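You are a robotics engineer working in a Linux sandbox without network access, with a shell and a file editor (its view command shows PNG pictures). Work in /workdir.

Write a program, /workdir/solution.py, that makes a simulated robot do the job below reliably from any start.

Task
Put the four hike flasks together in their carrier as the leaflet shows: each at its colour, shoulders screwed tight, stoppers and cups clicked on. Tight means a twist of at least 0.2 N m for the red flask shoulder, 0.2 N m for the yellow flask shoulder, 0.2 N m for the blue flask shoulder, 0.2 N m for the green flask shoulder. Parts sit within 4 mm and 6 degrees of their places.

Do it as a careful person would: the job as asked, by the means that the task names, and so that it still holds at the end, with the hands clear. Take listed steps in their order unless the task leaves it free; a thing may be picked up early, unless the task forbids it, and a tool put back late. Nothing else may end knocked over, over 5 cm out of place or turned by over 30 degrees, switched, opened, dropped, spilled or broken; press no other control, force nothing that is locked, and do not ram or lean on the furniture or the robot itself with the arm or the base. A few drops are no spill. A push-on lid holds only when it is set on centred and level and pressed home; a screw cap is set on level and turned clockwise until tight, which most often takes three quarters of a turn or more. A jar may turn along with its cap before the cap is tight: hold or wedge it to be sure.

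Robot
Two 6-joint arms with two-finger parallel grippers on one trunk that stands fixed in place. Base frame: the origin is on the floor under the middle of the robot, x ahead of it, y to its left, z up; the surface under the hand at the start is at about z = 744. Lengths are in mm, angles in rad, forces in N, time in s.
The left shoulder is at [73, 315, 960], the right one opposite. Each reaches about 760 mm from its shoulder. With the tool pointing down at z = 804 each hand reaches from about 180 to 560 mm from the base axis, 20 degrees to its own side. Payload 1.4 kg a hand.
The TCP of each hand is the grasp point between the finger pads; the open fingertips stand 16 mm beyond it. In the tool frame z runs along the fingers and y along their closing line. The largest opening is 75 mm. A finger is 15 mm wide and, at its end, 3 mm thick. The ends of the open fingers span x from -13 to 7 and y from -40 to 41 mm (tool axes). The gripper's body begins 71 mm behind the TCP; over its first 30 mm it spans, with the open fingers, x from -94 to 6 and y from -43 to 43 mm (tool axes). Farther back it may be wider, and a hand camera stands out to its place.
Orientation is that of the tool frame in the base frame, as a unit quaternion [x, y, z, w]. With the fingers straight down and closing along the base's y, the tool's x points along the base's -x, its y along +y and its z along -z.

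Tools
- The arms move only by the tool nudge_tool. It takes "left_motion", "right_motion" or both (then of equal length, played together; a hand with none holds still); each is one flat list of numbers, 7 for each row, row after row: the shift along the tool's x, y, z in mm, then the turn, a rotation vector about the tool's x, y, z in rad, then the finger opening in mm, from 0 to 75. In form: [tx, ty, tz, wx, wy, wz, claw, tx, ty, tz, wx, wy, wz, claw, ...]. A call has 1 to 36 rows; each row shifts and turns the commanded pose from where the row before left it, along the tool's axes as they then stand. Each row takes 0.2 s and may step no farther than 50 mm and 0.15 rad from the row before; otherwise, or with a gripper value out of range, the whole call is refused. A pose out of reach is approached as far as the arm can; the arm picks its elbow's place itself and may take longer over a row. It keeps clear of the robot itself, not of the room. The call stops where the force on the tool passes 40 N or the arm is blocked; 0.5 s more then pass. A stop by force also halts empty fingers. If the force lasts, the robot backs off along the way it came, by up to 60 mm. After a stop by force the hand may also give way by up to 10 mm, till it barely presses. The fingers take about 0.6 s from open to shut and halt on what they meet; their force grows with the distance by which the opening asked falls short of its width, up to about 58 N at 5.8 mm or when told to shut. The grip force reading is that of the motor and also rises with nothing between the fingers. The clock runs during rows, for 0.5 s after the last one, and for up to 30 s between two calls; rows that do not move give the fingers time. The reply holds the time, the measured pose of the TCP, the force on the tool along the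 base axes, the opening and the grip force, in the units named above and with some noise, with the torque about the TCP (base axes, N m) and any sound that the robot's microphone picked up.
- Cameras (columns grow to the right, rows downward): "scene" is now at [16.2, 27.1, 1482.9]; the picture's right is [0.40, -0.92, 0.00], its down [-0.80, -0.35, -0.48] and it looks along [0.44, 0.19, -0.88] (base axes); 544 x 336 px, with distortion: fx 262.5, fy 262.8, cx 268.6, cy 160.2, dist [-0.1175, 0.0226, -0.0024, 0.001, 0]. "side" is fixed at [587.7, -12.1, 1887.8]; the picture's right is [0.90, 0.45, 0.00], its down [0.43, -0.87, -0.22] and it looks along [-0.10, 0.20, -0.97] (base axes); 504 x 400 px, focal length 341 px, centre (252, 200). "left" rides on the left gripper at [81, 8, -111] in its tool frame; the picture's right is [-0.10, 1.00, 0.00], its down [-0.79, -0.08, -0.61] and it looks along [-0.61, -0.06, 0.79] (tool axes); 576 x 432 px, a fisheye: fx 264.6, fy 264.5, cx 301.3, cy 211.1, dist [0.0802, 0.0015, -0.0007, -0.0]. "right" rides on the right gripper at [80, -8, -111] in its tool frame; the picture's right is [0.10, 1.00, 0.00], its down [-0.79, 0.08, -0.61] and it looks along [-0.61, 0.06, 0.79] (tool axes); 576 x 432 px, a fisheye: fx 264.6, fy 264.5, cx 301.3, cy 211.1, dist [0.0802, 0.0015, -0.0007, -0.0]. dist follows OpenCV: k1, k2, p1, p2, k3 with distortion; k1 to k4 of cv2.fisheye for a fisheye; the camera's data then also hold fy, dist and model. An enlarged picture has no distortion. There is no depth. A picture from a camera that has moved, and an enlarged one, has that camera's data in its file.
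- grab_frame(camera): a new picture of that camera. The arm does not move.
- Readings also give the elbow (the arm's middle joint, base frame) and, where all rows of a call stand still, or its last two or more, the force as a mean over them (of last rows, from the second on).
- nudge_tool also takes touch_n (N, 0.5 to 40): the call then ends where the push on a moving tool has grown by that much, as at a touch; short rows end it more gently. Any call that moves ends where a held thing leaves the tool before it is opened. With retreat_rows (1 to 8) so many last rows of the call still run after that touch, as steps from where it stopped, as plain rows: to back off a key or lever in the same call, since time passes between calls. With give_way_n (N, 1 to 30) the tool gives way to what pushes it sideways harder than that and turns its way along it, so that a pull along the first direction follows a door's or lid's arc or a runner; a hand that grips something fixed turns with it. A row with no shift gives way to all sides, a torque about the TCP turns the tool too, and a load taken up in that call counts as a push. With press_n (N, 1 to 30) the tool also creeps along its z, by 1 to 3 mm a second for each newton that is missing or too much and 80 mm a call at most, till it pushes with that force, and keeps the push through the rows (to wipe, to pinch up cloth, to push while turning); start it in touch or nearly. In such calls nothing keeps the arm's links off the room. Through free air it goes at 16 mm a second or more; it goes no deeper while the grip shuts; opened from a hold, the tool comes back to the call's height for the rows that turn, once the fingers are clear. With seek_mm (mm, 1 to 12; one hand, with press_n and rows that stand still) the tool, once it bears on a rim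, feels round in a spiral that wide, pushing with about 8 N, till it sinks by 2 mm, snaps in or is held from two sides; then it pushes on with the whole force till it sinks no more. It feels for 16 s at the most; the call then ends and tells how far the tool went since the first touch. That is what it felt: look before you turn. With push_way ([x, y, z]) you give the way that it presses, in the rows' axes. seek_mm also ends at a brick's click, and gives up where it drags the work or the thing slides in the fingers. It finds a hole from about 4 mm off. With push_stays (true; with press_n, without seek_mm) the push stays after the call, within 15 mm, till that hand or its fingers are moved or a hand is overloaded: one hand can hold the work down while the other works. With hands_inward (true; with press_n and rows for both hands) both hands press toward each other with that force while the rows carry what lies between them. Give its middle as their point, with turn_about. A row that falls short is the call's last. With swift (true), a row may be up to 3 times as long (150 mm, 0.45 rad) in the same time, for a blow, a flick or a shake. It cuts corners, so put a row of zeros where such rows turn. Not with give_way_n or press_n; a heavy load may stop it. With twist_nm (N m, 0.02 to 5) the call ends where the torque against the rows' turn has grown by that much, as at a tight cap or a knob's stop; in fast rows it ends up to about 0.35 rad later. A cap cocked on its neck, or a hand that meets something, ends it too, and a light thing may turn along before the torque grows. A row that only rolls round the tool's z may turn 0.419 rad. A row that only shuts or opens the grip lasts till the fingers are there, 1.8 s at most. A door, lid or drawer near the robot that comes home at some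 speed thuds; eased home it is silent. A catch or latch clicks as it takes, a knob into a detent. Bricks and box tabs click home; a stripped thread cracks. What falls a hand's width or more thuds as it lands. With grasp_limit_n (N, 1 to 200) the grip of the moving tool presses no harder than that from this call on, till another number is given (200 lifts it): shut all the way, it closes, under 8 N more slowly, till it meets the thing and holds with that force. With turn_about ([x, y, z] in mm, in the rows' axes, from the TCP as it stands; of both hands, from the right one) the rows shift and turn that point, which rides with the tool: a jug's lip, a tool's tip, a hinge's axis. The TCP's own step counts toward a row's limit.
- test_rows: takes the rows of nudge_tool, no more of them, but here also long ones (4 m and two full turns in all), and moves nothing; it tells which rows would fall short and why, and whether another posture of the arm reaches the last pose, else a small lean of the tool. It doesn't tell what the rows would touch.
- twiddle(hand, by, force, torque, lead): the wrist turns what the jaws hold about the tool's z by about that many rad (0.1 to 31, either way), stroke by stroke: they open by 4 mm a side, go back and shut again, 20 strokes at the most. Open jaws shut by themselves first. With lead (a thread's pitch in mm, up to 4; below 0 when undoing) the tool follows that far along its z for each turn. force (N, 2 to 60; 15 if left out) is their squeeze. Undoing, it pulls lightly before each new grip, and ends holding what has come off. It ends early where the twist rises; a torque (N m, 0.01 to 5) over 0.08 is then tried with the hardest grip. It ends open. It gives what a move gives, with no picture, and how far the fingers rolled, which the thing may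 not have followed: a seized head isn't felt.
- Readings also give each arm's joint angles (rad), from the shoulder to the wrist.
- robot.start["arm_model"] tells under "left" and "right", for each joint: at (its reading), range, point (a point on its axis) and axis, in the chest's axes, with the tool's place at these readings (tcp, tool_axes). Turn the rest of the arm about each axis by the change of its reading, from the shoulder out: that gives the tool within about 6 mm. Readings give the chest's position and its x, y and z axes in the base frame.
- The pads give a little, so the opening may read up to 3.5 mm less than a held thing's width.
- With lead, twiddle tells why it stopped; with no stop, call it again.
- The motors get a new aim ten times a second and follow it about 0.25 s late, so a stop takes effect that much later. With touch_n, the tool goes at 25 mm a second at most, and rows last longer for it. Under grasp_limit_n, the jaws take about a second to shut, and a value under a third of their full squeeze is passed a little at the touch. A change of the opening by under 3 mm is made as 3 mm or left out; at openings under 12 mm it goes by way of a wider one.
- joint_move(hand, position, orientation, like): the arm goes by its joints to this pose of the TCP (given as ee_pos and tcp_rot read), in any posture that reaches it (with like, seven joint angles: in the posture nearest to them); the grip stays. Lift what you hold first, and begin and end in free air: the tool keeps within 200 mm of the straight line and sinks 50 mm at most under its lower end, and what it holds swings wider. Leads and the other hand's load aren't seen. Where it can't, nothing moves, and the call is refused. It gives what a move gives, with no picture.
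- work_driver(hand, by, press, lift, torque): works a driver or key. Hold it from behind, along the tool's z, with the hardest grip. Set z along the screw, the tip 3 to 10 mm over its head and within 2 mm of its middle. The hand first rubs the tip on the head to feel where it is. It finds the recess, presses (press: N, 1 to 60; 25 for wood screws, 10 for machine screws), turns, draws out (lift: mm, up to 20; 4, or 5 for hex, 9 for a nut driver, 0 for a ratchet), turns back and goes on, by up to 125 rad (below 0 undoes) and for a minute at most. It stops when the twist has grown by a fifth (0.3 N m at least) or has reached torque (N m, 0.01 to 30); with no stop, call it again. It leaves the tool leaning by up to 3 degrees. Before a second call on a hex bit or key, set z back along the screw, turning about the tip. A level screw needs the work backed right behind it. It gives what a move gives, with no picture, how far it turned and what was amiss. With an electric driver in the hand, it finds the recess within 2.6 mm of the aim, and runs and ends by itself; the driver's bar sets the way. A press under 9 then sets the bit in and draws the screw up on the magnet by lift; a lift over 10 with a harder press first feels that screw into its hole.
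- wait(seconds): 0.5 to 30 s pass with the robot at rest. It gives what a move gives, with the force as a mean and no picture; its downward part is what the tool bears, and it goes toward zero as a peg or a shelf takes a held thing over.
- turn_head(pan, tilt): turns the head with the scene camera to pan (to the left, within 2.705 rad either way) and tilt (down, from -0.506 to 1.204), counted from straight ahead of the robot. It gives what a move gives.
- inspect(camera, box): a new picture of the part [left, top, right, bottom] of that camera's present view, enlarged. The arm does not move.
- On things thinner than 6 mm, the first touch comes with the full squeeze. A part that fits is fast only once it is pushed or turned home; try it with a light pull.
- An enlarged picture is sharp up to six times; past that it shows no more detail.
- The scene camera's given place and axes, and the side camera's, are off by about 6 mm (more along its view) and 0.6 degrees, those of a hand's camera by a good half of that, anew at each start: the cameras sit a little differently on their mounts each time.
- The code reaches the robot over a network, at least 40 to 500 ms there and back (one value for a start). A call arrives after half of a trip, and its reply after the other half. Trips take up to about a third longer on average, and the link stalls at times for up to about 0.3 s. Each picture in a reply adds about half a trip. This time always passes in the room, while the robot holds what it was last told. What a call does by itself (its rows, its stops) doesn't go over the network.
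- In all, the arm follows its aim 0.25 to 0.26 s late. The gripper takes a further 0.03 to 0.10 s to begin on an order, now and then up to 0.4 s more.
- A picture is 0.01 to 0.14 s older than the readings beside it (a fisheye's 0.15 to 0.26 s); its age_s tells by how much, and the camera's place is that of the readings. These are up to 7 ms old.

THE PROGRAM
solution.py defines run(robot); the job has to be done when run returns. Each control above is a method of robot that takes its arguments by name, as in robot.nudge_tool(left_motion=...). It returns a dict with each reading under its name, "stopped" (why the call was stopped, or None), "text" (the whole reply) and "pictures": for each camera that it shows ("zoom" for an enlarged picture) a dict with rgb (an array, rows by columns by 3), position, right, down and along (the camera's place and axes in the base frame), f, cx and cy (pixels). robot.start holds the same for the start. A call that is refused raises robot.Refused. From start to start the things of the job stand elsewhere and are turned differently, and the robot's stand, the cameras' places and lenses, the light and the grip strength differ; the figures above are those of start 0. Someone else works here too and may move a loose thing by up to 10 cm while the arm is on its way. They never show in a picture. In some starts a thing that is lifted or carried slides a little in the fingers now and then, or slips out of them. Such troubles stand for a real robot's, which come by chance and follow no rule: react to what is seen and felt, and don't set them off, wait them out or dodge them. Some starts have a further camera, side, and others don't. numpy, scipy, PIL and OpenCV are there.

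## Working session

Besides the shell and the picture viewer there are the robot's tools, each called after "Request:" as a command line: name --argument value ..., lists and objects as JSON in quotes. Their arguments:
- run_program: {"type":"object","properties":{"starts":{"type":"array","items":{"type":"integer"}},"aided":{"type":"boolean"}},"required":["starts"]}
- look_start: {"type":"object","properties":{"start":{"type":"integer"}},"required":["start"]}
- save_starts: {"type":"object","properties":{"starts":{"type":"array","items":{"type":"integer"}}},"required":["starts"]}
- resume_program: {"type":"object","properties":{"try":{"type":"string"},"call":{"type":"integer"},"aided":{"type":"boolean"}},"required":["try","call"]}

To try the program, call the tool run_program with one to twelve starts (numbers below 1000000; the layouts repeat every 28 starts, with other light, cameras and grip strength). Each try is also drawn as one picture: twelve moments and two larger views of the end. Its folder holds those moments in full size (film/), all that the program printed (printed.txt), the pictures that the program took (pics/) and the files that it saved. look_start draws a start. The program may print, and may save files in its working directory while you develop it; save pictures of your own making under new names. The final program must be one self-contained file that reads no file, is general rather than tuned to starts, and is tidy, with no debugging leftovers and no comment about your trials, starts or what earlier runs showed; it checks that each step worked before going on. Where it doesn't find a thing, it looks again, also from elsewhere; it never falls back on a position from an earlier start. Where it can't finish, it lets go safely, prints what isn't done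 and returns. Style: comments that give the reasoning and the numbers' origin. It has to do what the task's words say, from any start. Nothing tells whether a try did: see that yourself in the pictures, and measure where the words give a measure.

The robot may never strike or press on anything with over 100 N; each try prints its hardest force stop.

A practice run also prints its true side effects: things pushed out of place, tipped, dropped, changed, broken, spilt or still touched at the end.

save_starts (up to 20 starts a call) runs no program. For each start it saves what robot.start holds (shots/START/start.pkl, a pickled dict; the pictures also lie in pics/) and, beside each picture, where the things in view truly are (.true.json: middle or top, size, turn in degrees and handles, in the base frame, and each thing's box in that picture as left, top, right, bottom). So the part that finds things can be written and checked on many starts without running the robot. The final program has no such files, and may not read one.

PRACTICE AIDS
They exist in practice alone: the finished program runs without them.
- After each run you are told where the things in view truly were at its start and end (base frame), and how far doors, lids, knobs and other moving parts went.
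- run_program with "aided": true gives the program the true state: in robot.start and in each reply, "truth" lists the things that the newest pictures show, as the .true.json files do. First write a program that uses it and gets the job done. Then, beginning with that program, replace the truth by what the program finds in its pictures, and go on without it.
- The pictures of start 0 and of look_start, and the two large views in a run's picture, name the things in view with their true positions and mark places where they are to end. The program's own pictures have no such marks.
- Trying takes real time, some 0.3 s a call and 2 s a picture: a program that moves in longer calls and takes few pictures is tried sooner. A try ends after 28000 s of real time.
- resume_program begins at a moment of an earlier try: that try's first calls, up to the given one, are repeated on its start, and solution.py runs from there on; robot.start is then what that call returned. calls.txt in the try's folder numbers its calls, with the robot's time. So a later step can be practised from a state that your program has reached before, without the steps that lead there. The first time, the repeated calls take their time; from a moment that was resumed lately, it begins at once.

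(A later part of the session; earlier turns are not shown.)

```bash
cd /workdir && wc -l src/*.py dev/* && cat src/a_geometry.py src/b_shapes.py
```

```text
    136 src/a_geometry.py
    196 src/b_shapes.py
    196 src/c_vision.py
    333 src/d_world.py
    198 src/e_arm.py
    248 src/f_plan.py
    175 src/g_sight.py
    402 src/h_job.py
     15 dev/a1.py
     10 dev/a2.py
     19 dev/a3.py
     21 dev/a4.py
     19 dev/a5.py
     17 dev/a6.py
      5 dev/build.sh
    164 dev/cal.pkl
     45 dev/cal.py
     23 dev/cal2.py
     28 dev/e1.py
     13 dev/e10.py
     21 dev/e2.py
     19 dev/e3.py
     12 dev/e4.py
     32 dev/e5.py
     15 dev/e6.py
     13 dev/e7.py
     23 dev/e8.py
     15 dev/e9.py
      8 dev/ed.py
     43 dev/exp2.py
     53 dev/exp_base.py
     95 dev/hooks.py
     28 dev/kin.py
     35 dev/kin0.py
      5 dev/l1.pkl
      8 dev/l10.pkl
      1 dev/l11.pkl
      5 dev/l12.pkl
      0 dev/l13.pkl
      4 dev/l2.pkl
      4 dev/l4.pkl
      3 dev/l5.pkl
      0 dev/l6.pkl
      5 dev/l7.pkl
      3 dev/l8.pkl
      3 dev/l9.pkl
     31 dev/load.py
      2 dev/mis.sh
     10 dev/mont.py
     19 dev/p1.py
     32 dev/p2.py
      5 dev/par.sh
      1 dev/show.sh
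     24 dev/t1.py
     22 dev/t2.py
     39 dev/t3.py
     23 dev/t4.py
     27 dev/t5.py
    141 dev/vis0.py
    153 dev/w1.pkl
    114 dev/w10.pkl
    132 dev/w11.pkl
    144 dev/w12.pkl
    150 dev/w13.pkl
    185 dev/w2.pkl
    145 dev/w4.pkl
    124 dev/w5.pkl
    164 dev/w6.pkl
    139 dev/w7.pkl
    178 dev/w8.pkl
    165 dev/w9.pkl
     22 dev/x1.py
     10 dev/yaw.py
   4917 total
"""Put four flasks together in their carrier: cases, liners, shoulders, stoppers, cups.

The head camera finds all parts by their outlines. The hand cameras then measure each part
and its seat from close by; one Kalman filter joins all these pictures and so also learns
how far the arms truly are from their readings. Lengths are in mm, angles in rad.
"""
import functools
import itertools
from collections import namedtuple

import cv2
import numpy as np
from scipy.spatial import ConvexHull
from scipy.spatial.transform import Rotation

# ---------------------------------------------------------------------------- geometry

UP = np.array([0.0, 0.0, 1.0])


def unit(v):
    v = np.asarray(v, float)
    return v / (np.linalg.norm(v, axis=-1, keepdims=True) + 1e-12)


def rotation(vector):
    return Rotation.from_rotvec(vector).as_matrix()


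def rotation_vector(matrix):
    return Rotation.from_matrix(matrix).as_rotvec()


def about(axis, angle):
    """Rotation about the x (0), y (1) or z (2) axis."""
    i, j = (axis + 1) % 3, (axis + 2) % 3
    matrix = np.eye(3)
    matrix[i, i] = matrix[j, j] = np.cos(angle)
    matrix[j, i] = np.sin(angle)
    matrix[i, j] = -matrix[j, i]
    return matrix


def frame(turn=np.eye(3), place=(0, 0, 0)):
    pose = np.eye(4)
    pose[:3, :3], pose[:3, 3] = turn, place
    return pose


def inverse(pose):
    return frame(pose[:3, :3].T, -pose[:3, :3].T @ pose[:3, 3])


def carry(pose, points):
    return np.asarray(points) @ pose[:3, :3].T + pose[:3, 3]


def shifted(pose, by):
    return frame(pose[:3, :3], pose[:3, 3] + by)


def twist(motion, pivot):
    """The transform that turns by motion[3:] about the pivot and shifts by motion[:3]."""
    turn = rotation(motion[3:])
    return frame(turn, pivot + motion[:3] - turn @ pivot)


def twist_columns(axes, origins, pivot):
    """How turns about these axes shift and turn a body, taken at the pivot: 6 x n."""
    return np.vstack([np.cross(axes, pivot - origins).T, axes.T])


def bearing(vector):
    return np.arctan2(vector[1], vector[0])


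# ---------------------------------------------------------------------------- kinematics

# Link lengths and joint ranges, from the robot's arm model. Joint 1 turns the arm's plane,
# joints 2 to 4 bend in that plane, and joints 5 and 6 cross at the wrist.
ARM_BASE = {"left": np.array([60.0, 300.0, 960.0]), "right": np.array([60.0, -300.0, 960.0])}
SHOULDER_OUT, UPPER_ARM, WRIST_LINK = 20.0, 264.0, 74.0
FOREARM = np.array([-60.0, 0.0, 245.0])
WRIST_TO_TCP = np.array([44.0, 0.0, 166.3])
JOINT_MIN = np.array([-2.58, -1.535, 0.035, -1.535, -1.535, -2.059])
JOINT_MAX = np.array([2.58, 2.059, 3.054, 1.535, 1.535, 2.059])
STRAIGHT_ELBOW = np.arctan2(-FOREARM[0], FOREARM[2])


def tool_pose(place, heading, tilt):
    """Fingers closing level, and pointing down but for a tilt out toward the heading."""
    return frame(about(2, heading) @ about(1, np.pi - tilt), place)


def forward(side, q):
    """The tool's pose, and each joint's axis with a point on it."""
    plane = about(2, q[0])
    upper = plane @ about(1, q[1])
    fore = upper @ about(1, q[2])
    link = fore @ about(1, q[3])
    tool = link @ about(0, q[4]) @ about(2, q[5])
    shoulder = ARM_BASE[side] + SHOULDER_OUT * plane[:, 0]
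    elbow = shoulder + UPPER_ARM * upper[:, 2]
    fourth = elbow + fore @ FOREARM
    wrist = fourth + WRIST_LINK * link[:, 2]
    axes = np.array([UP, plane[:, 1], plane[:, 1], plane[:, 1], link[:, 0], tool[:, 2]])
    origins = np.array([ARM_BASE[side], shoulder, elbow, fourth, wrist, wrist])
    return frame(tool, wrist + tool @ WRIST_TO_TCP), axes, origins


def jacobian(side, q, pivot):
    _, axes, origins = forward(side, q)
    return twist_columns(axes, origins, pivot)


def backward(side, pose):
    """The joint angles for a tool pose, and the room that the elbow has left: below zero when
    it is nearly straight, as the tool can hardly be steered along the arm there."""
    wrist = carry(pose, -WRIST_TO_TCP) - ARM_BASE[side]
    first = bearing(wrist)
    m = about(2, -first) @ pose[:3, :3]
    pitch = (np.arctan2(m[0, 2], m[2, 2]) + np.pi / 2) % (2 * np.pi) - np.pi / 2
    out = np.hypot(wrist[0], wrist[1]) - SHOULDER_OUT - WRIST_LINK * np.sin(pitch)
    high = wrist[2] - WRIST_LINK * np.cos(pitch)
    fore = np.linalg.norm(FOREARM)
    cosine = (out ** 2 + high ** 2 - UPPER_ARM ** 2 - fore ** 2) / (2 * UPPER_ARM * fore)
    needed = np.arccos(np.clip(cosine, -1, 1))
    bend = max(needed, 0.1)
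    second = np.arctan2(out, high) - np.arctan2(fore * np.sin(bend),
                                                UPPER_ARM + fore * np.cos(bend))
    third = bend + STRAIGHT_ELBOW
    q = np.array([first, second, third, pitch - second - third,
                  -np.arcsin(np.clip(m[1, 2], -1, 1)), np.arctan2(m[1, 0], m[1, 1])])
    return q, (needed - 0.15) / 3


# ---------------------------------------------------------------------------- shapes

COLOURS = ("red", "yellow", "blue", "green")


def circle(radius, height, angles):
    """Points on a level circle about the z axis, and their tangents."""
    c, s = np.cos(angles), np.sin(angles)
    return np.c_[radius * c, radius * s, 0 * c + height], np.c_[-s, c, 0 * c]


class Turned:
    """A solid of revolution. Its profile of (radius, height) runs up the outside and back
    down the inside; marks are the profile's corners that show as edges from the front too,
    and top is how the middle of its top looks, where that tells it from other things."""

    def __init__(self, profile, marks, top=None):
        self.profile, self.marks, self.top = np.array(profile, float), marks, top
        self.radius, self.height = self.profile.max(axis=0)
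        self.middle = UP * self.height / 2
        self.reach, self.width = np.hypot(self.radius, self.height / 2), self.radius
        self.along = unit(np.diff(self.profile, axis=0))
        self.normal = np.c_[self.along[:, 1], -self.along[:, 0]]
        self.ways = circle(1.0, 0.0, np.linspace(-np.pi / 2, np.pi / 2, 9))[0][:, :2].T
        self.extents = (self.profile @ self.ways).max(axis=0)

    def distance(self, points):
        """How far points are from the shape's convex hull."""
        planar = np.stack([np.hypot(points[..., 0], points[..., 1]), points[..., 2]], axis=-1)
        return (planar @ self.ways - self.extents).max(axis=-1)

    def hides(self, points, eye):
        """Whether the sight line from each point to the eye crosses a cone of the profile."""
        length = np.linalg.norm(eye - points, axis=1)
        way = (eye - points) / length[:, None]
        start, step = self.profile[:-1], np.diff(self.profile, axis=0)
        rise = np.where(abs(step[:, 1:]) < 0.02, 0.02, step[:, 1:])
        slope = step[:, :1] / rise
        r0, r1 = start[:, :1] + slope * (points[:, 2] - start[:, 1:]), slope * way[:, 2]
        a = (way[:, :2] ** 2).sum(1) - r1 ** 2 + 1e-12
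        b = (points[:, :2] * way[:, :2]).sum(1) - r0 * r1
        square = b * b - a * ((points[:, :2] ** 2).sum(1) - r0 ** 2)
        hidden = np.zeros(len(points), bool)
        for sign in (-1, 1):
            t = (sign * np.sqrt(np.maximum(square, 0)) - b) / a
            share = (points[:, 2] + t * way[:, 2] - start[:, 1:]) / rise
            hidden |= ((square > 0) & (t > 0.7) & (t < length) & (abs(share - 0.5) <= 0.5)).any(0)
        return hidden

    def contour(self, eye, step):
        """Points and tangents of the silhouette and the marks, about a step apart."""
        away, toward = np.hypot(eye[0], eye[1]) + 1e-6, bearing(eye)
        pieces = []
        for i, (corner, along, normal) in enumerate(zip(self.profile, self.along, self.normal)):
            side = self.profile[i + 1] - corner
            count = int(round(np.linalg.norm(side) / step))
            if normal[0] > 0.05 and count:
                cosine = (corner[0] - normal[1] * (eye[2] - corner[1]) / normal[0]) / away
                line = corner + np.outer((np.arange(count) + 0.5) / count, side)
                for sign in (-1, 1) if abs(cosine) < 1 else ():
                    plane = np.array([about(2, toward + sign * np.arccos(cosine))[:, 0], UP])
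                    pieces.append((line @ plane, np.tile(along @ plane, (count, 1))))
            if i and corner[0] > 0:
                angles = np.arange(0, 2 * np.pi, step / corner[0])
                before, after = [n[0] * (away * np.cos(angles) - corner[0])
                                 + n[1] * (eye[2] - corner[1]) > 0
                                 for n in self.normal[i - 1:i + 1]]
                convex = self.normal[i - 1] @ along < 0
                shows = ((before != after) & convex) | (before & after & (i in self.marks))
                pieces.append(circle(*corner, angles[shows] + toward))
        return [np.vstack(part) for part in zip(*pieces)]

    def patches(self, eye, colour):
        """Points of the outside that face the eye, under the colour that they should show."""
        heights = np.linspace(0.1, 0.95, 6) * self.height
        top = self.profile[:, 1].argmax()
        radii = np.interp(heights, self.profile[2:top + 1, 1], self.profile[2:top + 1, 0])
        angles = bearing(eye) + np.linspace(-1.0, 1.0, 5)
        found = {colour: np.vstack([circle(r - 2, z, angles)[0] for r, z in zip(radii, heights)])}
        if self.top and eye[2] - self.height > 0.2 * np.hypot(eye[0], eye[1]):
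            found[self.top] = circle(7, self.height, np.arange(6.0))[0]
        return found


class Faceted:
    """A convex solid with lines on it that show as edges, and coloured patches."""

    def __init__(self, corners, lines=(), patches=None):
        self.corners = np.array(corners, float)
        self.planes = np.unique(ConvexHull(self.corners).equations.round(6), axis=0)
        self.middle = self.corners.mean(axis=0)
        self.reach = self.width = np.linalg.norm(self.corners - self.middle, axis=1).max()
        self.lines, self.coloured = [np.array(line, float) for line in lines], patches or {}

    def distance(self, points):
        """How far points are outside the farthest face: their distance, or a bit less."""
        return (points @ self.planes[:, :3].T + self.planes[:, 3]).max(axis=-1)

    def hides(self, points, eye):
        out = points @ self.planes[:, :3].T + self.planes[:, 3] + 0.3
        rate = (eye - points) @ self.planes[:, :3].T + 1e-9
        enters = np.where(rate < 0, -out / rate, 0).max(axis=1)
        return enters < np.where(rate > 0, -out / rate, 1).min(axis=1)

    def contour(self, eye, step):
        points, tangents = [], []
        for line in self.lines:
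            sides = np.diff(line, axis=0)
            run = np.r_[0, np.cumsum(np.linalg.norm(sides, axis=1))]
            at = np.arange(min(step, run[-1]) / 2, run[-1], step)
            which = np.searchsorted(run, at) - 1
            tangents.append(unit(sides[which]))
            points.append(line[which] + (at - run[which])[:, None] * tangents[-1])
        return np.vstack(points), np.vstack(tangents)

    def patches(self, eye, colour):
        return self.coloured


def box(*spans):
    return list(itertools.product(*spans))


# All sizes below were measured on enlarged pictures of the parts and of the gripper.
WELLS = {colour: np.array([-120.0 + 80 * i, 10.0, 7.0]) for i, colour in enumerate(COLOURS)}


class Carrier(Faceted):
    """The wooden block: four wells of radius 30.5 with a 2 mm chamfer, a label before each."""

    def __init__(self):
        def loop(xs, first, second):
            return [(xs[i], *(first, second)[j])
                    for i, j in ((0, 0), (1, 0), (1, 1), (0, 1), (0, 0))]
        lines, labels = [loop((-165, 165), (-54, 40), (54, 40))], {}
        for colour, (x, _, _) in WELLS.items():
            lines.append(loop((x - 28, x + 28), (-49.5, 40.3), (-28.5, 40.3)))
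            lines.append(loop((x - 28, x + 28), (-54.3, 10), (-54.3, 30)))
            labels[colour] = np.array(box(x + np.linspace(-24, 24, 5), (-46.5, -31.5), [40.3]))
        # The solid ends below the chamfers, so that it does not hide their lower edges.
        super().__init__(box((-165, 165), (-54, 54), (0, 38)), lines, labels)

    def contour(self, eye, step):
        pieces = [super().contour(eye, 1.5 * step)]
        out, tangents = circle(1.0, 0.0, np.arange(0, 2 * np.pi, step / 32.5))
        for x, y, _ in WELLS.values():
            rim = np.array([x, y, 40]) + 32.5 * out
            faces_eye = ((eye - rim) * (UP - out)).sum(axis=1) > 0
            pieces.append((rim - 2 * faces_eye[:, None] * (out + UP), tangents))
        return [np.vstack(part) for part in zip(*pieces)]


def leaflet_board():
    """The leaning board, with its foot along y: its edges and the rules of its 4 x 2 panels."""
    lean = about(1, 0.54)
    lines = [[(0, -212, z), (0, 212, z)] for z in (0, 139, 271.5, 302)]
    lines += [[(0, y, 8), (0, y, 271)] for y in (-212, -101.5, 0, 101.5, 212)]
    corners = box((0, 4), (-212, 212), (0, 302))
    return Faceted(np.array(corners) @ lean.T, np.array(lines, float) @ lean.T)


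def finger(sign):
    """A finger in tool axes, with its pad in the plane y = 0."""
    corners = ((7, 17, 4.5), (-8, 17, 4.5), (-66, -42, 22), (10, -62, 30))
    return Faceted([(x, sign * y, z) for x, z, thick in corners for y in (-1, thick)])


def gripper():
    """The gripper's body. Its lines are the open fingers as their own camera sees them."""
    edge = np.array([(-31.2, 37.5, -22), (-15, 37.5, 4), (4.6, 37.5, 16), (4.6, 40.8, 16),
                     (6, 43.2, -2), (7, 43.8, -12), (7, 55.3, -40)])
    return Faceted(box((-94, 12), (-48, 48), (-190, -58)), [edge, edge * (1, -1, 1)])


SHAPES = {
    "case": Turned([(0, 0), (27.3, 0), (29.55, 2.4), (29.5, 22), (29.9, 27), (29.9, 88),
                    (29.6, 93), (29.65, 112.8), (26.55, 112.8), (26.4, 124.9), (24.5, 125.3),
                    (24.5, 3), (0, 3)], marks=[10]),
    "liner": Turned([(0, 0), (20, 0), (22.2, 1.4), (23.1, 4), (23.15, 117.6), (16, 128.8),
                     (15.9, 145.4), (12.1, 145.6), (12.1, 3), (0, 3)], marks=[7], top="dark"),
    "shoulder": Turned([(26.8, 14), (26.8, 0), (29.9, 0), (29.85, 16.7), (26.3, 16.7),
                        (26.4, 26.5), (20.3, 39.6), (16.9, 40.1), (16.9, 33), (26.8, 14)],
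                       marks=[1, 7]),
    "stopper": Turned([(0, 0), (9.5, 0), (11.7, 4), (12.1, 7), (12.1, 11), (11.7, 14.3),
                       (15.9, 14.3), (15.9, 29.5), (15.3, 30.2), (0, 30.2)],
                      marks=[3, 4, 8], top="white"),
    "cup": Turned([(25.5, 44), (27, 0), (29.75, 0), (29.7, 9), (28.3, 43.8), (25.8, 47),
                   (0, 47)], marks=[1]),
    "carrier": Carrier(),
    "leaflet": leaflet_board(),
    "gripper": gripper(),
}
FINGERS = {sign: finger(sign) for sign in (-1, 1)}
PLATE = Faceted(box((-80, 160), (-430, 430), (700, 863)))  # the arms are mounted on it
```

```bash
cd /workdir && cat src/c_vision.py src/d_world.py
```

```text
# ---------------------------------------------------------------------------- pictures

DIRECTIONS = 12   # edge directions that are told apart in a search
HALF_EDGE = 0.03  # the contrast per pixel that counts as half an edge (an 8 % step)
HUES = {"red": (357, 15), "yellow": (49, 16), "blue": (219, 20), "green": (133, 32)}  # degrees


def sample(image, pixels):
    pixels = pixels.astype(np.float32)
    return cv2.remap(image, pixels[..., 0], pixels[..., 1], cv2.INTER_LINEAR)


def contrast(slopes, light):
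    """Slopes of brightness and of two colour differences, relative to the light that is there:
    so an edge is as strong in shade as in sun. The 14 keeps the grain of dark parts down."""
    return slopes / (light + 14) @ np.float32([[1 / 3] * 3, [0.6, -0.6, 0], [0.3, 0.3, -0.6]]).T


def stitch(tiles):
    """One picture from enlargements of one camera; they differ only in scale and centre."""
    f = np.median([tile["f"] for tile in tiles])
    ends = np.array([(np.array([(0, 0), tile["rgb"].shape[1::-1]]) - (tile["cx"], tile["cy"]))
                     * f / tile["f"] for tile in tiles])
    low = ends.min(axis=(0, 1))
    width, height = (ends.max(axis=(0, 1)) - low).astype(int)
    rgb = np.zeros((height, width, 3), np.uint8)
    for tile, (start, _) in zip(tiles, ends):
        scale = f / tile["f"]
        warp = np.c_[scale * np.eye(2), start - low + (scale - 1) / 2]
        cv2.warpAffine(tile["rgb"], warp, (width, height), rgb, cv2.INTER_CUBIC,
                       cv2.BORDER_TRANSPARENT)
    return dict(tiles[0], rgb=rgb, f=f, cx=-low[0], cy=-low[1])


class Picture:
    """A picture with its lens, and the edges in it."""

    def __init__(self, data):
        self.data, self.rgb, self.f = data, data["rgb"], data["f"]
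        self.size = np.array(self.rgb.shape[1::-1])
        axes = np.column_stack([data["right"], data["down"], data["along"]])
        self.pose_read = frame(Rotation.from_matrix(axes).as_matrix(), data["position"])
        self.smooth = cv2.GaussianBlur(self.rgb.astype(np.float32), (0, 0), 0.9)
        self.slopes = [cv2.Scharr(self.smooth, -1, dx, 1 - dx) / 32 for dx in (1, 0)]
        self.maps = {}

    def pixels(self, points):
        """Where points in camera axes lie in the array."""
        x, y, z = np.moveaxis(points, -1, 0)
        k = self.data.get("dist", np.zeros(5))
        if self.data.get("model") == "fisheye":
            out = np.hypot(x, y) + 1e-9
            angle = np.arctan2(out, z)
            gain = angle * np.polyval([*k[3::-1], 1], angle ** 2) / out
            u, v = x * gain, y * gain
        else:
            u, v = x / np.maximum(z, 1), y / np.maximum(z, 1)
        return np.stack([self.f * u + self.data["cx"],
                         self.data.get("fy", self.f) * v + self.data["cy"]], axis=-1) - 0.5

    def inside(self, pixels, margin=3):
        inside = ((pixels > margin) & (pixels < self.size - 1 - margin)).all(axis=-1)
        if self.data.get("model") == "fisheye":  # its corners are black, from 1.23 f outward
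            out = np.linalg.norm(pixels - (self.data["cx"], self.data["cy"]), axis=-1)
            inside &= out < 1.23 * self.f - margin
        return inside

    def look_up(self, maps, layer, pixels):
        """The maps' values at the nearest pixels, from 0 to 1; outside the picture 0.2."""
        u, v = np.moveaxis((pixels + 0.5).astype(np.int32), -1, 0)
        inside = (u >= 0) & (u < self.size[0]) & (v >= 0) & (v < self.size[1])
        return np.where(inside, maps[layer, v * inside, u * inside], 51) / np.float32(255)

    def edge_maps(self, slack):
        """For each direction, how clear an edge there is within slack pixels of each pixel."""
        if "ridges" not in self.maps:
            gx, gy = [contrast(slope, self.smooth) for slope in self.slopes]
            xx, xy, yy = [cv2.blur(np.einsum("ijk,ijk->ij", a, b), (3, 3))
                          for a, b in ((gx, gx), (gx, gy), (gy, gy))]
            edge, angle = np.sqrt(np.hypot(xx - yy, 2 * xy)), np.arctan2(2 * xy, xx - yy) / 2
            # Only an edge's crest counts, or strong edges would match from far off.
            here = np.dstack(np.meshgrid(*map(np.arange, self.size.astype(np.float32))))
            across = np.dstack([np.cos(angle), np.sin(angle)])
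            crest = edge >= np.maximum(sample(edge, here + across), sample(edge, here - across))
            edge = 255 * crest * edge ** 2 / (edge ** 2 + (0.6 * HALF_EDGE) ** 2)
            layer = angle * (DIRECTIONS / np.pi)
            self.maps["ridges"] = [
                (edge * np.clip(1.7 - abs((layer - k + 6) % DIRECTIONS - 6), 0, 1)).astype(np.uint8)
                for k in range(DIRECTIONS)]
        if slack not in self.maps:
            disc = cv2.getStructuringElement(cv2.MORPH_ELLIPSE, (2 * slack + 1,) * 2)
            self.maps[slack] = np.array([cv2.blur(cv2.dilate(ridges, disc), (slack | 1,) * 2)
                                         for ridges in self.maps["ridges"]])
        return self.maps[slack]

    def colour_map(self, colour):
        """How well each pixel shows the colour."""
        if "hsv" not in self.maps:
            # Most of any view is the grey table, so its median is the colour of the light.
            lit = self.smooth[::4, ::4].reshape(-1, 3)
            lit = lit[lit.sum(axis=1) > 150]
            cast = np.median(lit / lit.mean(axis=1)[:, None], axis=0) if len(lit) else 1
            self.maps["hsv"] = cv2.cvtColor((self.smooth + 3) / cast, cv2.COLOR_RGB2HSV)
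        if colour not in self.maps:
            hue, saturation, value = cv2.split(self.maps["hsv"])
            match = 1 - np.clip((saturation - 0.18) / 0.13, 0, 1)
            if colour in HUES:
                middle, spread = HUES[colour]
                off = abs((hue - middle + 180) % 360 - 180) / spread
                match = (1 - match) * np.clip(3 - 2 * off, 0, 1)
            elif colour != "grey":
                light = value / cv2.blur(value, (int(0.12 * self.f),) * 2)
                match = (match * np.clip((light - 0.9) / 0.12, 0, 1) if colour == "white"
                         else np.clip((1 - light) / 0.25, 0, 1))
            self.maps[colour] = (255 * match).astype(np.uint8)[None]
        return self.maps[colour]

    def edges_across(self, pixels, normals, reach):
        """The edges on a short line across each outline point: offsets and strengths."""
        steps = np.arange(-reach - 1, reach + 2)
        tangents = normals[:, ::-1] * (-1, 1)
        line = pixels[:, None] + steps[:, None] * normals[:, None]
        slopes = np.array([np.mean([sample(slope, line + side * tangents[:, None])
                                    for side in (-1.5, 0, 1.5)], axis=0) for slope in self.slopes])
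        across, along = [np.einsum("dpsc,pd->psc", slopes, way) for way in (normals, tangents)]
        # The plain slope tells where an edge is; its contrast would peak on the dark side.
        slope = np.linalg.norm(across, axis=2)
        before, here, after = slope[:, :-2], slope[:, 1:-1], slope[:, 2:]
        peak = (here > before) & (here >= after)
        across, along = np.linalg.norm(contrast([across, along], sample(self.smooth, line)), axis=3)
        edge = np.maximum(across - 2 * along - 0.003, 0)[:, 1:-1] * peak
        vertex = 0.5 * (after - before) / np.maximum(2 * here - after - before, 1e-6)
        return steps[1:-1] + vertex * peak, edge / (edge + HALF_EDGE)


class Outline:
    """What a shape should look like in a picture, and how that changes as the shape moves."""

    def __init__(self, picture, camera, shape, pose, blockers=(), spacing=5):
        self.picture, self.to_camera, self.eye = picture, inverse(camera), camera[:3, 3]
        self.shape, self.pose, self.pivot = shape, pose, carry(pose, shape.middle)
        self.blockers = [b for b in blockers if self.may_hide(*b)]
        self.scale = picture.f / np.linalg.norm(self.eye - self.pivot)  # pixels per mm
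        own_eye = carry(inverse(pose), self.eye)
        step = np.clip(spacing / self.scale, shape.reach / 30, shape.reach / 5)
        points, tangents = shape.contour(own_eye, step)
        free = ~shape.hides(points, own_eye)
        points, tangents = carry(pose, points[free]), tangents[free] @ pose[:3, :3].T
        shown = self.shown(points)
        self.share = shown.mean() if len(shown) else 0.0
        self.points = points[shown]
        self.pixels, self.motion = self.place(self.points)
        along = unit(np.einsum("pdk,pk->pd", self.motion[..., :3], tangents[shown]))
        self.normals = along[:, ::-1] * (1, -1)

    def may_hide(self, shape, pose):
        sight, other = self.pivot - self.eye, carry(pose, shape.middle) - self.eye
        nearest = sight * np.clip(other @ sight / (sight @ sight), 0, 1)
        return np.linalg.norm(other - nearest) < shape.reach + self.shape.reach

    def project(self, points):
        return self.picture.pixels(carry(self.to_camera, points))

    def shown(self, points):
        shown = self.picture.inside(self.project(points))
        for shape, pose in self.blockers if shown.any() else ():
            # Parts in a stack are equally wide, and must not hide each other's sides.
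            back = np.diag([1 + 0.6 / shape.width] * 2 + [1, 1]) @ inverse(pose)
            shown &= ~shape.hides(carry(back, points), carry(back, self.eye))
        return shown

    def place(self, points):
        """The points' pixels, and their change with a shift and turn of the shape: n x 2 x 6."""
        pixels = self.project(points)
        shift = np.stack([self.project(points + 0.1 * e) - pixels for e in np.eye(3)], -1) * 10
        return pixels, np.dstack([shift, np.cross((points - self.pivot)[:, None], shift)])

    def edge_scores(self, motions, slack):
        """The mean edge strength along the outline after each of these small motions."""
        layer = np.round(bearing(self.normals.T) / np.pi * DIRECTIONS).astype(int) % DIRECTIONS
        pixels = self.pixels + np.moveaxis(self.motion @ motions.T, 2, 0)
        return self.picture.look_up(self.picture.edge_maps(slack), layer, pixels).mean(axis=1)

    def colour_scores(self, motions, colour):
        """The share of the shape that shows the right colour after each of these motions."""
        patches = self.shape.patches(carry(inverse(self.pose), self.eye), colour)
        scores = []
        for name, points in patches.items():
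            points = carry(self.pose, points)
            pixels, motion = self.place(points[self.shown(points)])
            if len(pixels) > 2:
                pixels = pixels + np.moveaxis(motion @ motions.T, 2, 0)
                scores.append(self.picture.look_up(self.picture.colour_map(name), 0, pixels).mean(1))
        return np.mean(scores, axis=0) if scores else np.full(len(motions), 0.5 if patches else 1)


# ---------------------------------------------------------------------------- what is where

# Standard deviations of a pose: three shifts and three turns in its parent's axes.
FIXED = np.zeros(6)
HEAD_MOUNT = np.array([6, 6, 10, 0.012, 0.012, 0.012])      # as the robot's data sheet says
HAND_MOUNT = np.array([4, 4, 4, 0.008, 0.008, 0.008])
# How far each joint truly is from its reading: by an offset that stays all through a job,
# and by a play that changes with posture and load. Measured with the hand cameras.
JOINT_OFFSETS = np.array([0.012, 0.012, 0.035, 0.035, 0.03, 0.035])
JOINT_PLAY = np.array([0.002, 0.002, 0.003, 0.004, 0.004, 0.005])


class Body:
    """Something with a pose on a parent body. Six entries of the filter's state correct it."""

    def __init__(self, world, entries=6):
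        self.world, self.entries = world, world.new_entries(entries)
        self.parent, self.local, self.pivot = None, np.eye(4), np.zeros(3)

    def attach(self, parent, pose, doubt, middle=np.zeros(3)):
        """Put the body at this pose of the base frame, to ride on the parent from now on."""
        self.parent = parent
        self.local = inverse(parent.pose()) @ pose if parent else pose
        self.pivot = carry(self.local, middle)
        self.world.reset(self.entries, doubt)

    def rides_on(self, other):
        return self is other or bool(self.parent) and self.parent.rides_on(other)

    def doubt(self, more):
        self.world.covariance[self.entries, self.entries] += np.square(more)

    def pose(self):
        own = twist(self.world.state[self.entries], self.pivot) @ self.local
        return self.parent.pose() @ own if self.parent else own

    def columns(self, pivot):
        """How the body shifts and turns with each entry of the state."""
        columns = np.zeros((6, len(self.world.state)))
        above = np.eye(4)
        if self.parent:
            columns, above = self.parent.columns(pivot), self.parent.pose()
        centre = carry(above, self.pivot + self.world.state[self.entries[:3]])
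        columns[:3, self.entries[:3]] = above[:3, :3]
        columns[:, self.entries[3:]] = twist_columns(above[:3, :3].T, centre, pivot)
        return columns


class Thing(Body):
    """A part, the carrier or the leaflet. It has no parent while its place is unknown."""

    def __init__(self, world, kind, colour=None):
        super().__init__(world)
        self.kind, self.colour, self.shape = kind, colour, SHAPES[kind]

    def __str__(self):
        return f"{self.colour} {self.kind}" if self.colour in COLOURS else self.kind

    def put(self, parent, pose, doubt):
        self.attach(parent, pose, doubt, self.shape.middle)

    def loosen(self, shift):
        """The thing may have slid and turned on its support by about this much."""
        self.doubt(np.array([1, 1, 0, 0, 0, 1 / self.shape.reach]) * shift)

    def middle(self):
        return carry(self.pose(), self.shape.middle)

    def distance(self, points):
        return self.shape.distance(carry(inverse(self.pose()), points))


class Hand(Body):
    """Where a tool truly is: at the joint readings plus each joint's offset and play, and
    shifted as a whole."""

    def __init__(self, world, side):
        super().__init__(world, 15)
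        self.side, self.camera = side, Body(world)
        self.q, self.width = np.zeros(6), 75.0
        self.snags = []  # the poses at which the arm has got stuck
        self.gripper = Thing(world, "gripper")
        self.gripper.put(self, self.pose(), FIXED)
        # In the middle of the work space the readings are right but for some millimetres,
        # so there the shift makes up for what the offsets do.
        root = np.diag([*JOINT_OFFSETS, *JOINT_PLAY, 5, 5, 5])
        middle = np.array([0, 0.3, 1.6, 1.2, 0, 0])
        root[12:, :6] = -jacobian(side, middle, forward(side, middle)[0][:3, 3])[:3] * JOINT_OFFSETS
        world.covariance[np.ix_(self.entries, self.entries)] = root @ root.T

    def read(self, q, width):
        """Take new readings. The farther the arm has gone, the less is left of its old play."""
        keep = np.exp(-abs(q - self.q).sum() / 0.3)
        play, covariance = self.entries[6:12], self.world.covariance
        self.world.state[play] *= keep
        covariance[play] *= keep
        covariance[:, play] *= keep
        covariance[play, play] += (1 - keep ** 2) * JOINT_PLAY ** 2
        self.q, self.width = q, width

    def error(self):
        return self.world.state[self.entries[:12]].reshape(2, 6).sum(axis=0)

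    def shift(self):
        return self.world.state[self.entries[12:]]

    def pose(self):
        return self.pose_at(self.q)

    def pose_at(self, q):
        return shifted(forward(self.side, q + self.error())[0], self.shift())

    def joints_for(self, pose):
        """The readings at which the tool is truly at this pose, and their room to the limits."""
        q, room = backward(self.side, shifted(pose, -self.shift()))
        q = q - self.error()
        return q, min(room, (q - JOINT_MIN).min(), (JOINT_MAX - q).min())

    def columns(self, pivot):
        columns = np.zeros((6, len(self.world.state)))
        joints = jacobian(self.side, self.q + self.error(), pivot - self.shift())
        columns[:, self.entries] = np.hstack([joints, joints, np.eye(6, 3)])
        return columns

    def solids(self):
        pose = self.pose()
        fingers = [(shape, pose @ frame(place=(0, sign * self.width / 2, 0)))
                   for sign, shape in FINGERS.items()]
        return fingers + [(self.gripper.shape, pose)]


class World:
    """A Kalman filter over the poses of all things and the errors of arms and cameras."""

    def __init__(self):
        self.state, self.covariance = np.zeros(0), np.zeros((0, 0))
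        self.random = np.random.default_rng(0)
        self.table, self.head = Body(self), Body(self)
        self.table.attach(None, frame(place=742 * UP), [0, 0, 8, 0, 0, 0])
        self.hands = {side: Hand(self, side) for side in ARM_BASE}
        self.carrier, self.leaflet = Thing(self, "carrier"), Thing(self, "leaflet")
        self.parts = [Thing(self, kind, "grey" if kind in ("liner", "stopper") else colour)
                      for kind in ("case", "liner", "shoulder", "stopper", "cup")
                      for colour in COLOURS]

    def new_entries(self, count):
        self.state = np.pad(self.state, (0, count))
        self.covariance = np.pad(self.covariance, (0, count))
        return np.arange(len(self.state) - count, len(self.state))

    def reset(self, entries, doubt):
        self.state[entries] = self.covariance[entries] = self.covariance[:, entries] = 0
        self.covariance[entries, entries] = np.square(doubt)

    def known(self):
        return [thing for thing in (self.carrier, self.leaflet, *self.parts) if thing.parent]

    def blockers(self, but):
        """All that may stand in a camera's way, as shapes with their poses."""
        found = [(thing.shape, thing.pose()) for thing in self.known() if thing is not but]
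        found += [solid for hand in self.hands.values() if hand.gripper is not but
                  for solid in hand.solids()]
        return found + [(PLATE, np.eye(4))]

    def match(self, picture, camera, thing, roam=True):
        return Match(picture, camera, thing, self.blockers(thing), roam)

    def room(self, points, but=None):
        """How far each point is from the nearest known thing."""
        distances = [thing.distance(points) for thing in self.known() if not thing.rides_on(but)]
        return np.min(distances + [np.full(points.shape[:-1], np.inf)], axis=0)

    def scan(self, picture, camera, thing, stances, cells):
        """Poses on the table at which the picture looks most like the thing, best first.

        The outline is worked out once for each cell of the table and slid about in it."""
        blockers, eye, shape = self.blockers(thing), camera.pose(), thing.shape
        places = np.c_[cells, np.full(len(cells), self.table.pose()[2, 3])]
        found = []
        for place, seen in zip(places, carry(inverse(eye), places + shape.middle)):
            if seen[2] < 30 or not picture.inside(picture.pixels(seen), -20):
                continue
            count = int(np.clip(CELL * picture.f / np.linalg.norm(seen) / 2.5, 8, 40))
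            slides = ((np.arange(count) + 0.5) / count - 0.5) * CELL
            motions = np.array(box(slides, slides, *[[0]] * 4))
            for stance in stances:
                outline = Outline(picture, eye, shape, shifted(stance, place), blockers, 7)
                if outline.share < 0.4:
                    continue
                colour = outline.colour_scores(motions, thing.colour)
                likely, colour = motions[colour > 0.35], colour[colour > 0.35]
                if len(likely):
                    scores = outline.edge_scores(likely, 2) * np.minimum(colour / 0.8, 1)
                    found.append((scores.max() * outline.share ** 0.3,
                                  shifted(outline.pose, likely[scores.argmax(), :3])))
        return [pose for score, pose in sorted(found, key=lambda f: -f[0])[:60] if score > 0.2]

    def search(self, picture, camera, things, stances, cells):
        """Find these like things in the picture, among the cells of the table."""
        poses = self.scan(picture, camera, things[0], stances, cells)
        for thing in things:
            def trial(pose):
                thing.put(self.table, pose, [50, 50, 0, 0, 0, 0.3])
                return self.match(picture, camera, thing, roam=False)
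            free = [pose for pose in poses if self.room(carry(pose, thing.shape.middle), thing) > 9]
            match = trial(max(free[:8], key=lambda pose: trial(pose).rank)) if free else None
            if match and match.good:
                match.accept()
            else:
                thing.parent = None


CELL = 50.0
WORK_MIDDLE = np.array([525.0, 225.0])


def cells_around(place, radius):
    """Points that cover the work area within this radius of a place."""
    cells = np.array(box(np.arange(150, 901, CELL), np.arange(-450, 901, CELL)))
    return cells[np.linalg.norm(cells - place[:2], axis=1) < radius + CELL * 0.7]


class Match:
    """A thing's outline fitted to a picture: an iterated update of the filter, which takes
    effect only when it is accepted. With roam, the thing may be anywhere within its doubt."""

    def __init__(self, picture, camera, thing, blockers, roam):
        self.picture, self.camera, self.thing, self.blockers = picture, camera, thing, blockers
        self.world, self.roam = thing.world, roam
        self.before = self.state = self.world.state
        self.flaw = np.zeros(6)  # the part of the thing's motion that is put down to errors
        self.score = self.rank = 0.0
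        self.good = False
        self.visible = self.redraw()
        plain = self.outline.share > 0.7 and self.outline.scale * thing.shape.width > 9
        if self.visible and (not roam or self.capture()):
            self.fit()
        self.gone = plain and self.score < 0.3  # it should be in plain sight, and is not
        self.world.state = self.before

    def relative(self, thing, pivot):
        return thing.columns(pivot) - self.camera.columns(pivot)

    def redraw(self):
        """Draw the outline at the present guess. False if too little of it is in sight."""
        self.world.state, thing = self.state, self.thing
        pose = twist(self.flaw, thing.middle()) @ thing.pose()
        outline = Outline(self.picture, self.camera.pose(), thing.shape, pose, self.blockers)
        # Blur and lens shift an edge by some 0.4 px, the shapes are off by some 0.15 mm.
        # That also errs the thing's size, and so its distance, and its turn.
        error = np.hypot(0.4 / outline.scale, 0.15)
        depth = np.r_[outline.pivot - outline.eye, 0, 0, 0] * error / thing.shape.width
        turn = 2 * error / thing.shape.reach
        self.noise = np.diag([error ** 2] * 3 + [turn ** 2] * 3) + np.outer(depth, depth)
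        columns = self.relative(thing, outline.pivot)
        self.outline, self.gain = outline, self.world.covariance @ columns.T
        self.spread = columns @ self.gain + self.noise
        self.moved = columns @ (self.state - self.before) + self.flaw
        return len(outline.pixels) >= (12 if outline.share > 0.25 else 50)

    def move_to(self, motion):
        weights = np.linalg.solve(self.spread, motion)
        self.state, self.flaw = self.before + self.gain @ weights, self.noise @ weights
        return self.redraw()

    def capture(self):
        """Get near the right edges: try many likely poses, then more around the best ones."""
        values, vectors = np.linalg.eigh(self.spread - self.noise)
        root = vectors * np.sqrt(np.maximum(values, 0))
        blur = np.sqrt(np.mean(np.sum((self.outline.motion @ root) ** 2, axis=(1, 2))) / 2)
        width, best, random = 1.5, np.zeros((1, 6)), self.world.random
        while blur * width > 0.7:
            tries = best[random.integers(len(best), size=3000)]
            tries = np.vstack([best, tries + width * random.normal(size=tries.shape)])
            motions, slack = tries @ root.T - self.moved, 5 if blur * width > 15 else 2
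            scores = (self.outline.edge_scores(motions, slack)
                      + 0.3 * self.outline.colour_scores(motions, self.thing.colour))
            if self.thing is self.world.carrier and blur * width > 6 * self.outline.scale:
                scores += 3 * self.company_scores(motions, slack)
            best = tries[np.argsort(0.002 * (tries ** 2).sum(axis=1) - scores)[:20]]
            if not self.move_to(root @ best[0]):
                return False
            width /= 2.5
        return True

    def company_scores(self, motions, slack):
        """While the camera's own pose is in doubt, all other things in view help to find it."""
        scores = [np.zeros(len(motions))]
        for other in self.world.known():
            outline = Outline(self.picture, self.camera.pose(), other.shape, other.pose(), (), 8)
            if outline.share > 0.5:
                along = self.relative(other, outline.pivot) @ self.gain @ np.linalg.inv(self.spread)
                scores.append(outline.edge_scores(motions @ along.T, slack))
        return np.mean(scores, axis=0)

    def fit(self):
        """Draw each outline point to the likeliest edge across it, in ever narrower bands."""
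        for reach in (4, 3, 2, 2):
            outline = self.outline
            grain = max(1.0, 0.35 * outline.scale)  # in a close view, 0.35 mm count as a pixel
            offsets, strengths = self.picture.edges_across(outline.pixels, outline.normals,
                                                           int(reach * grain) + 2)
            rows = np.einsum("pd,pdk->pk", outline.normals, outline.motion)
            step, each = np.zeros(6), np.arange(len(rows))
            for narrow in (0.6, 0.5, 0.4):
                miss = offsets - (rows @ step)[:, None]
                likely = strengths ** 2 * np.exp(-0.5 * (miss / (narrow * reach * grain)) ** 2)
                chosen = each, likely.argmax(axis=1)
                trust = likely[chosen] / (likely[chosen] + 0.08)
                # Neighbouring points share their errors, so they count as 60 at the most.
                weighted = rows.T * trust * min(1, 60 / len(rows)) / (0.2 * reach * grain) ** 2
                self.information = weighted @ rows
                pull = weighted @ offsets[chosen] + self.information @ self.moved
                step = self.spread @ self.blend() @ pull - self.moved
            if not self.move_to(self.moved + step):
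                return
        support = np.mean((abs(miss[chosen]) < 1.2 * grain) & (trust > 0.2))
        tint = self.outline.colour_scores(np.zeros((1, 6)), self.thing.colour)[0]
        self.surprise = np.sqrt(self.moved @ np.linalg.solve(self.spread, self.moved))
        # A thing that is only followed need not prove its colours, as the hand may shade it.
        self.score = support * min(tint / (0.45 if self.roam else 0.7), 1)
        self.rank = support * tint * self.outline.share ** 0.5  # to choose between places
        self.good = self.score > 0.5 and self.surprise < 6

    def blend(self):
        return np.linalg.inv(np.eye(6) + self.information @ self.spread)

    def accept(self):
        less = self.gain @ self.blend() @ self.information @ self.gain.T
        self.world.state = self.state
        self.world.covariance = self.world.covariance - (less + less.T) / 2
```

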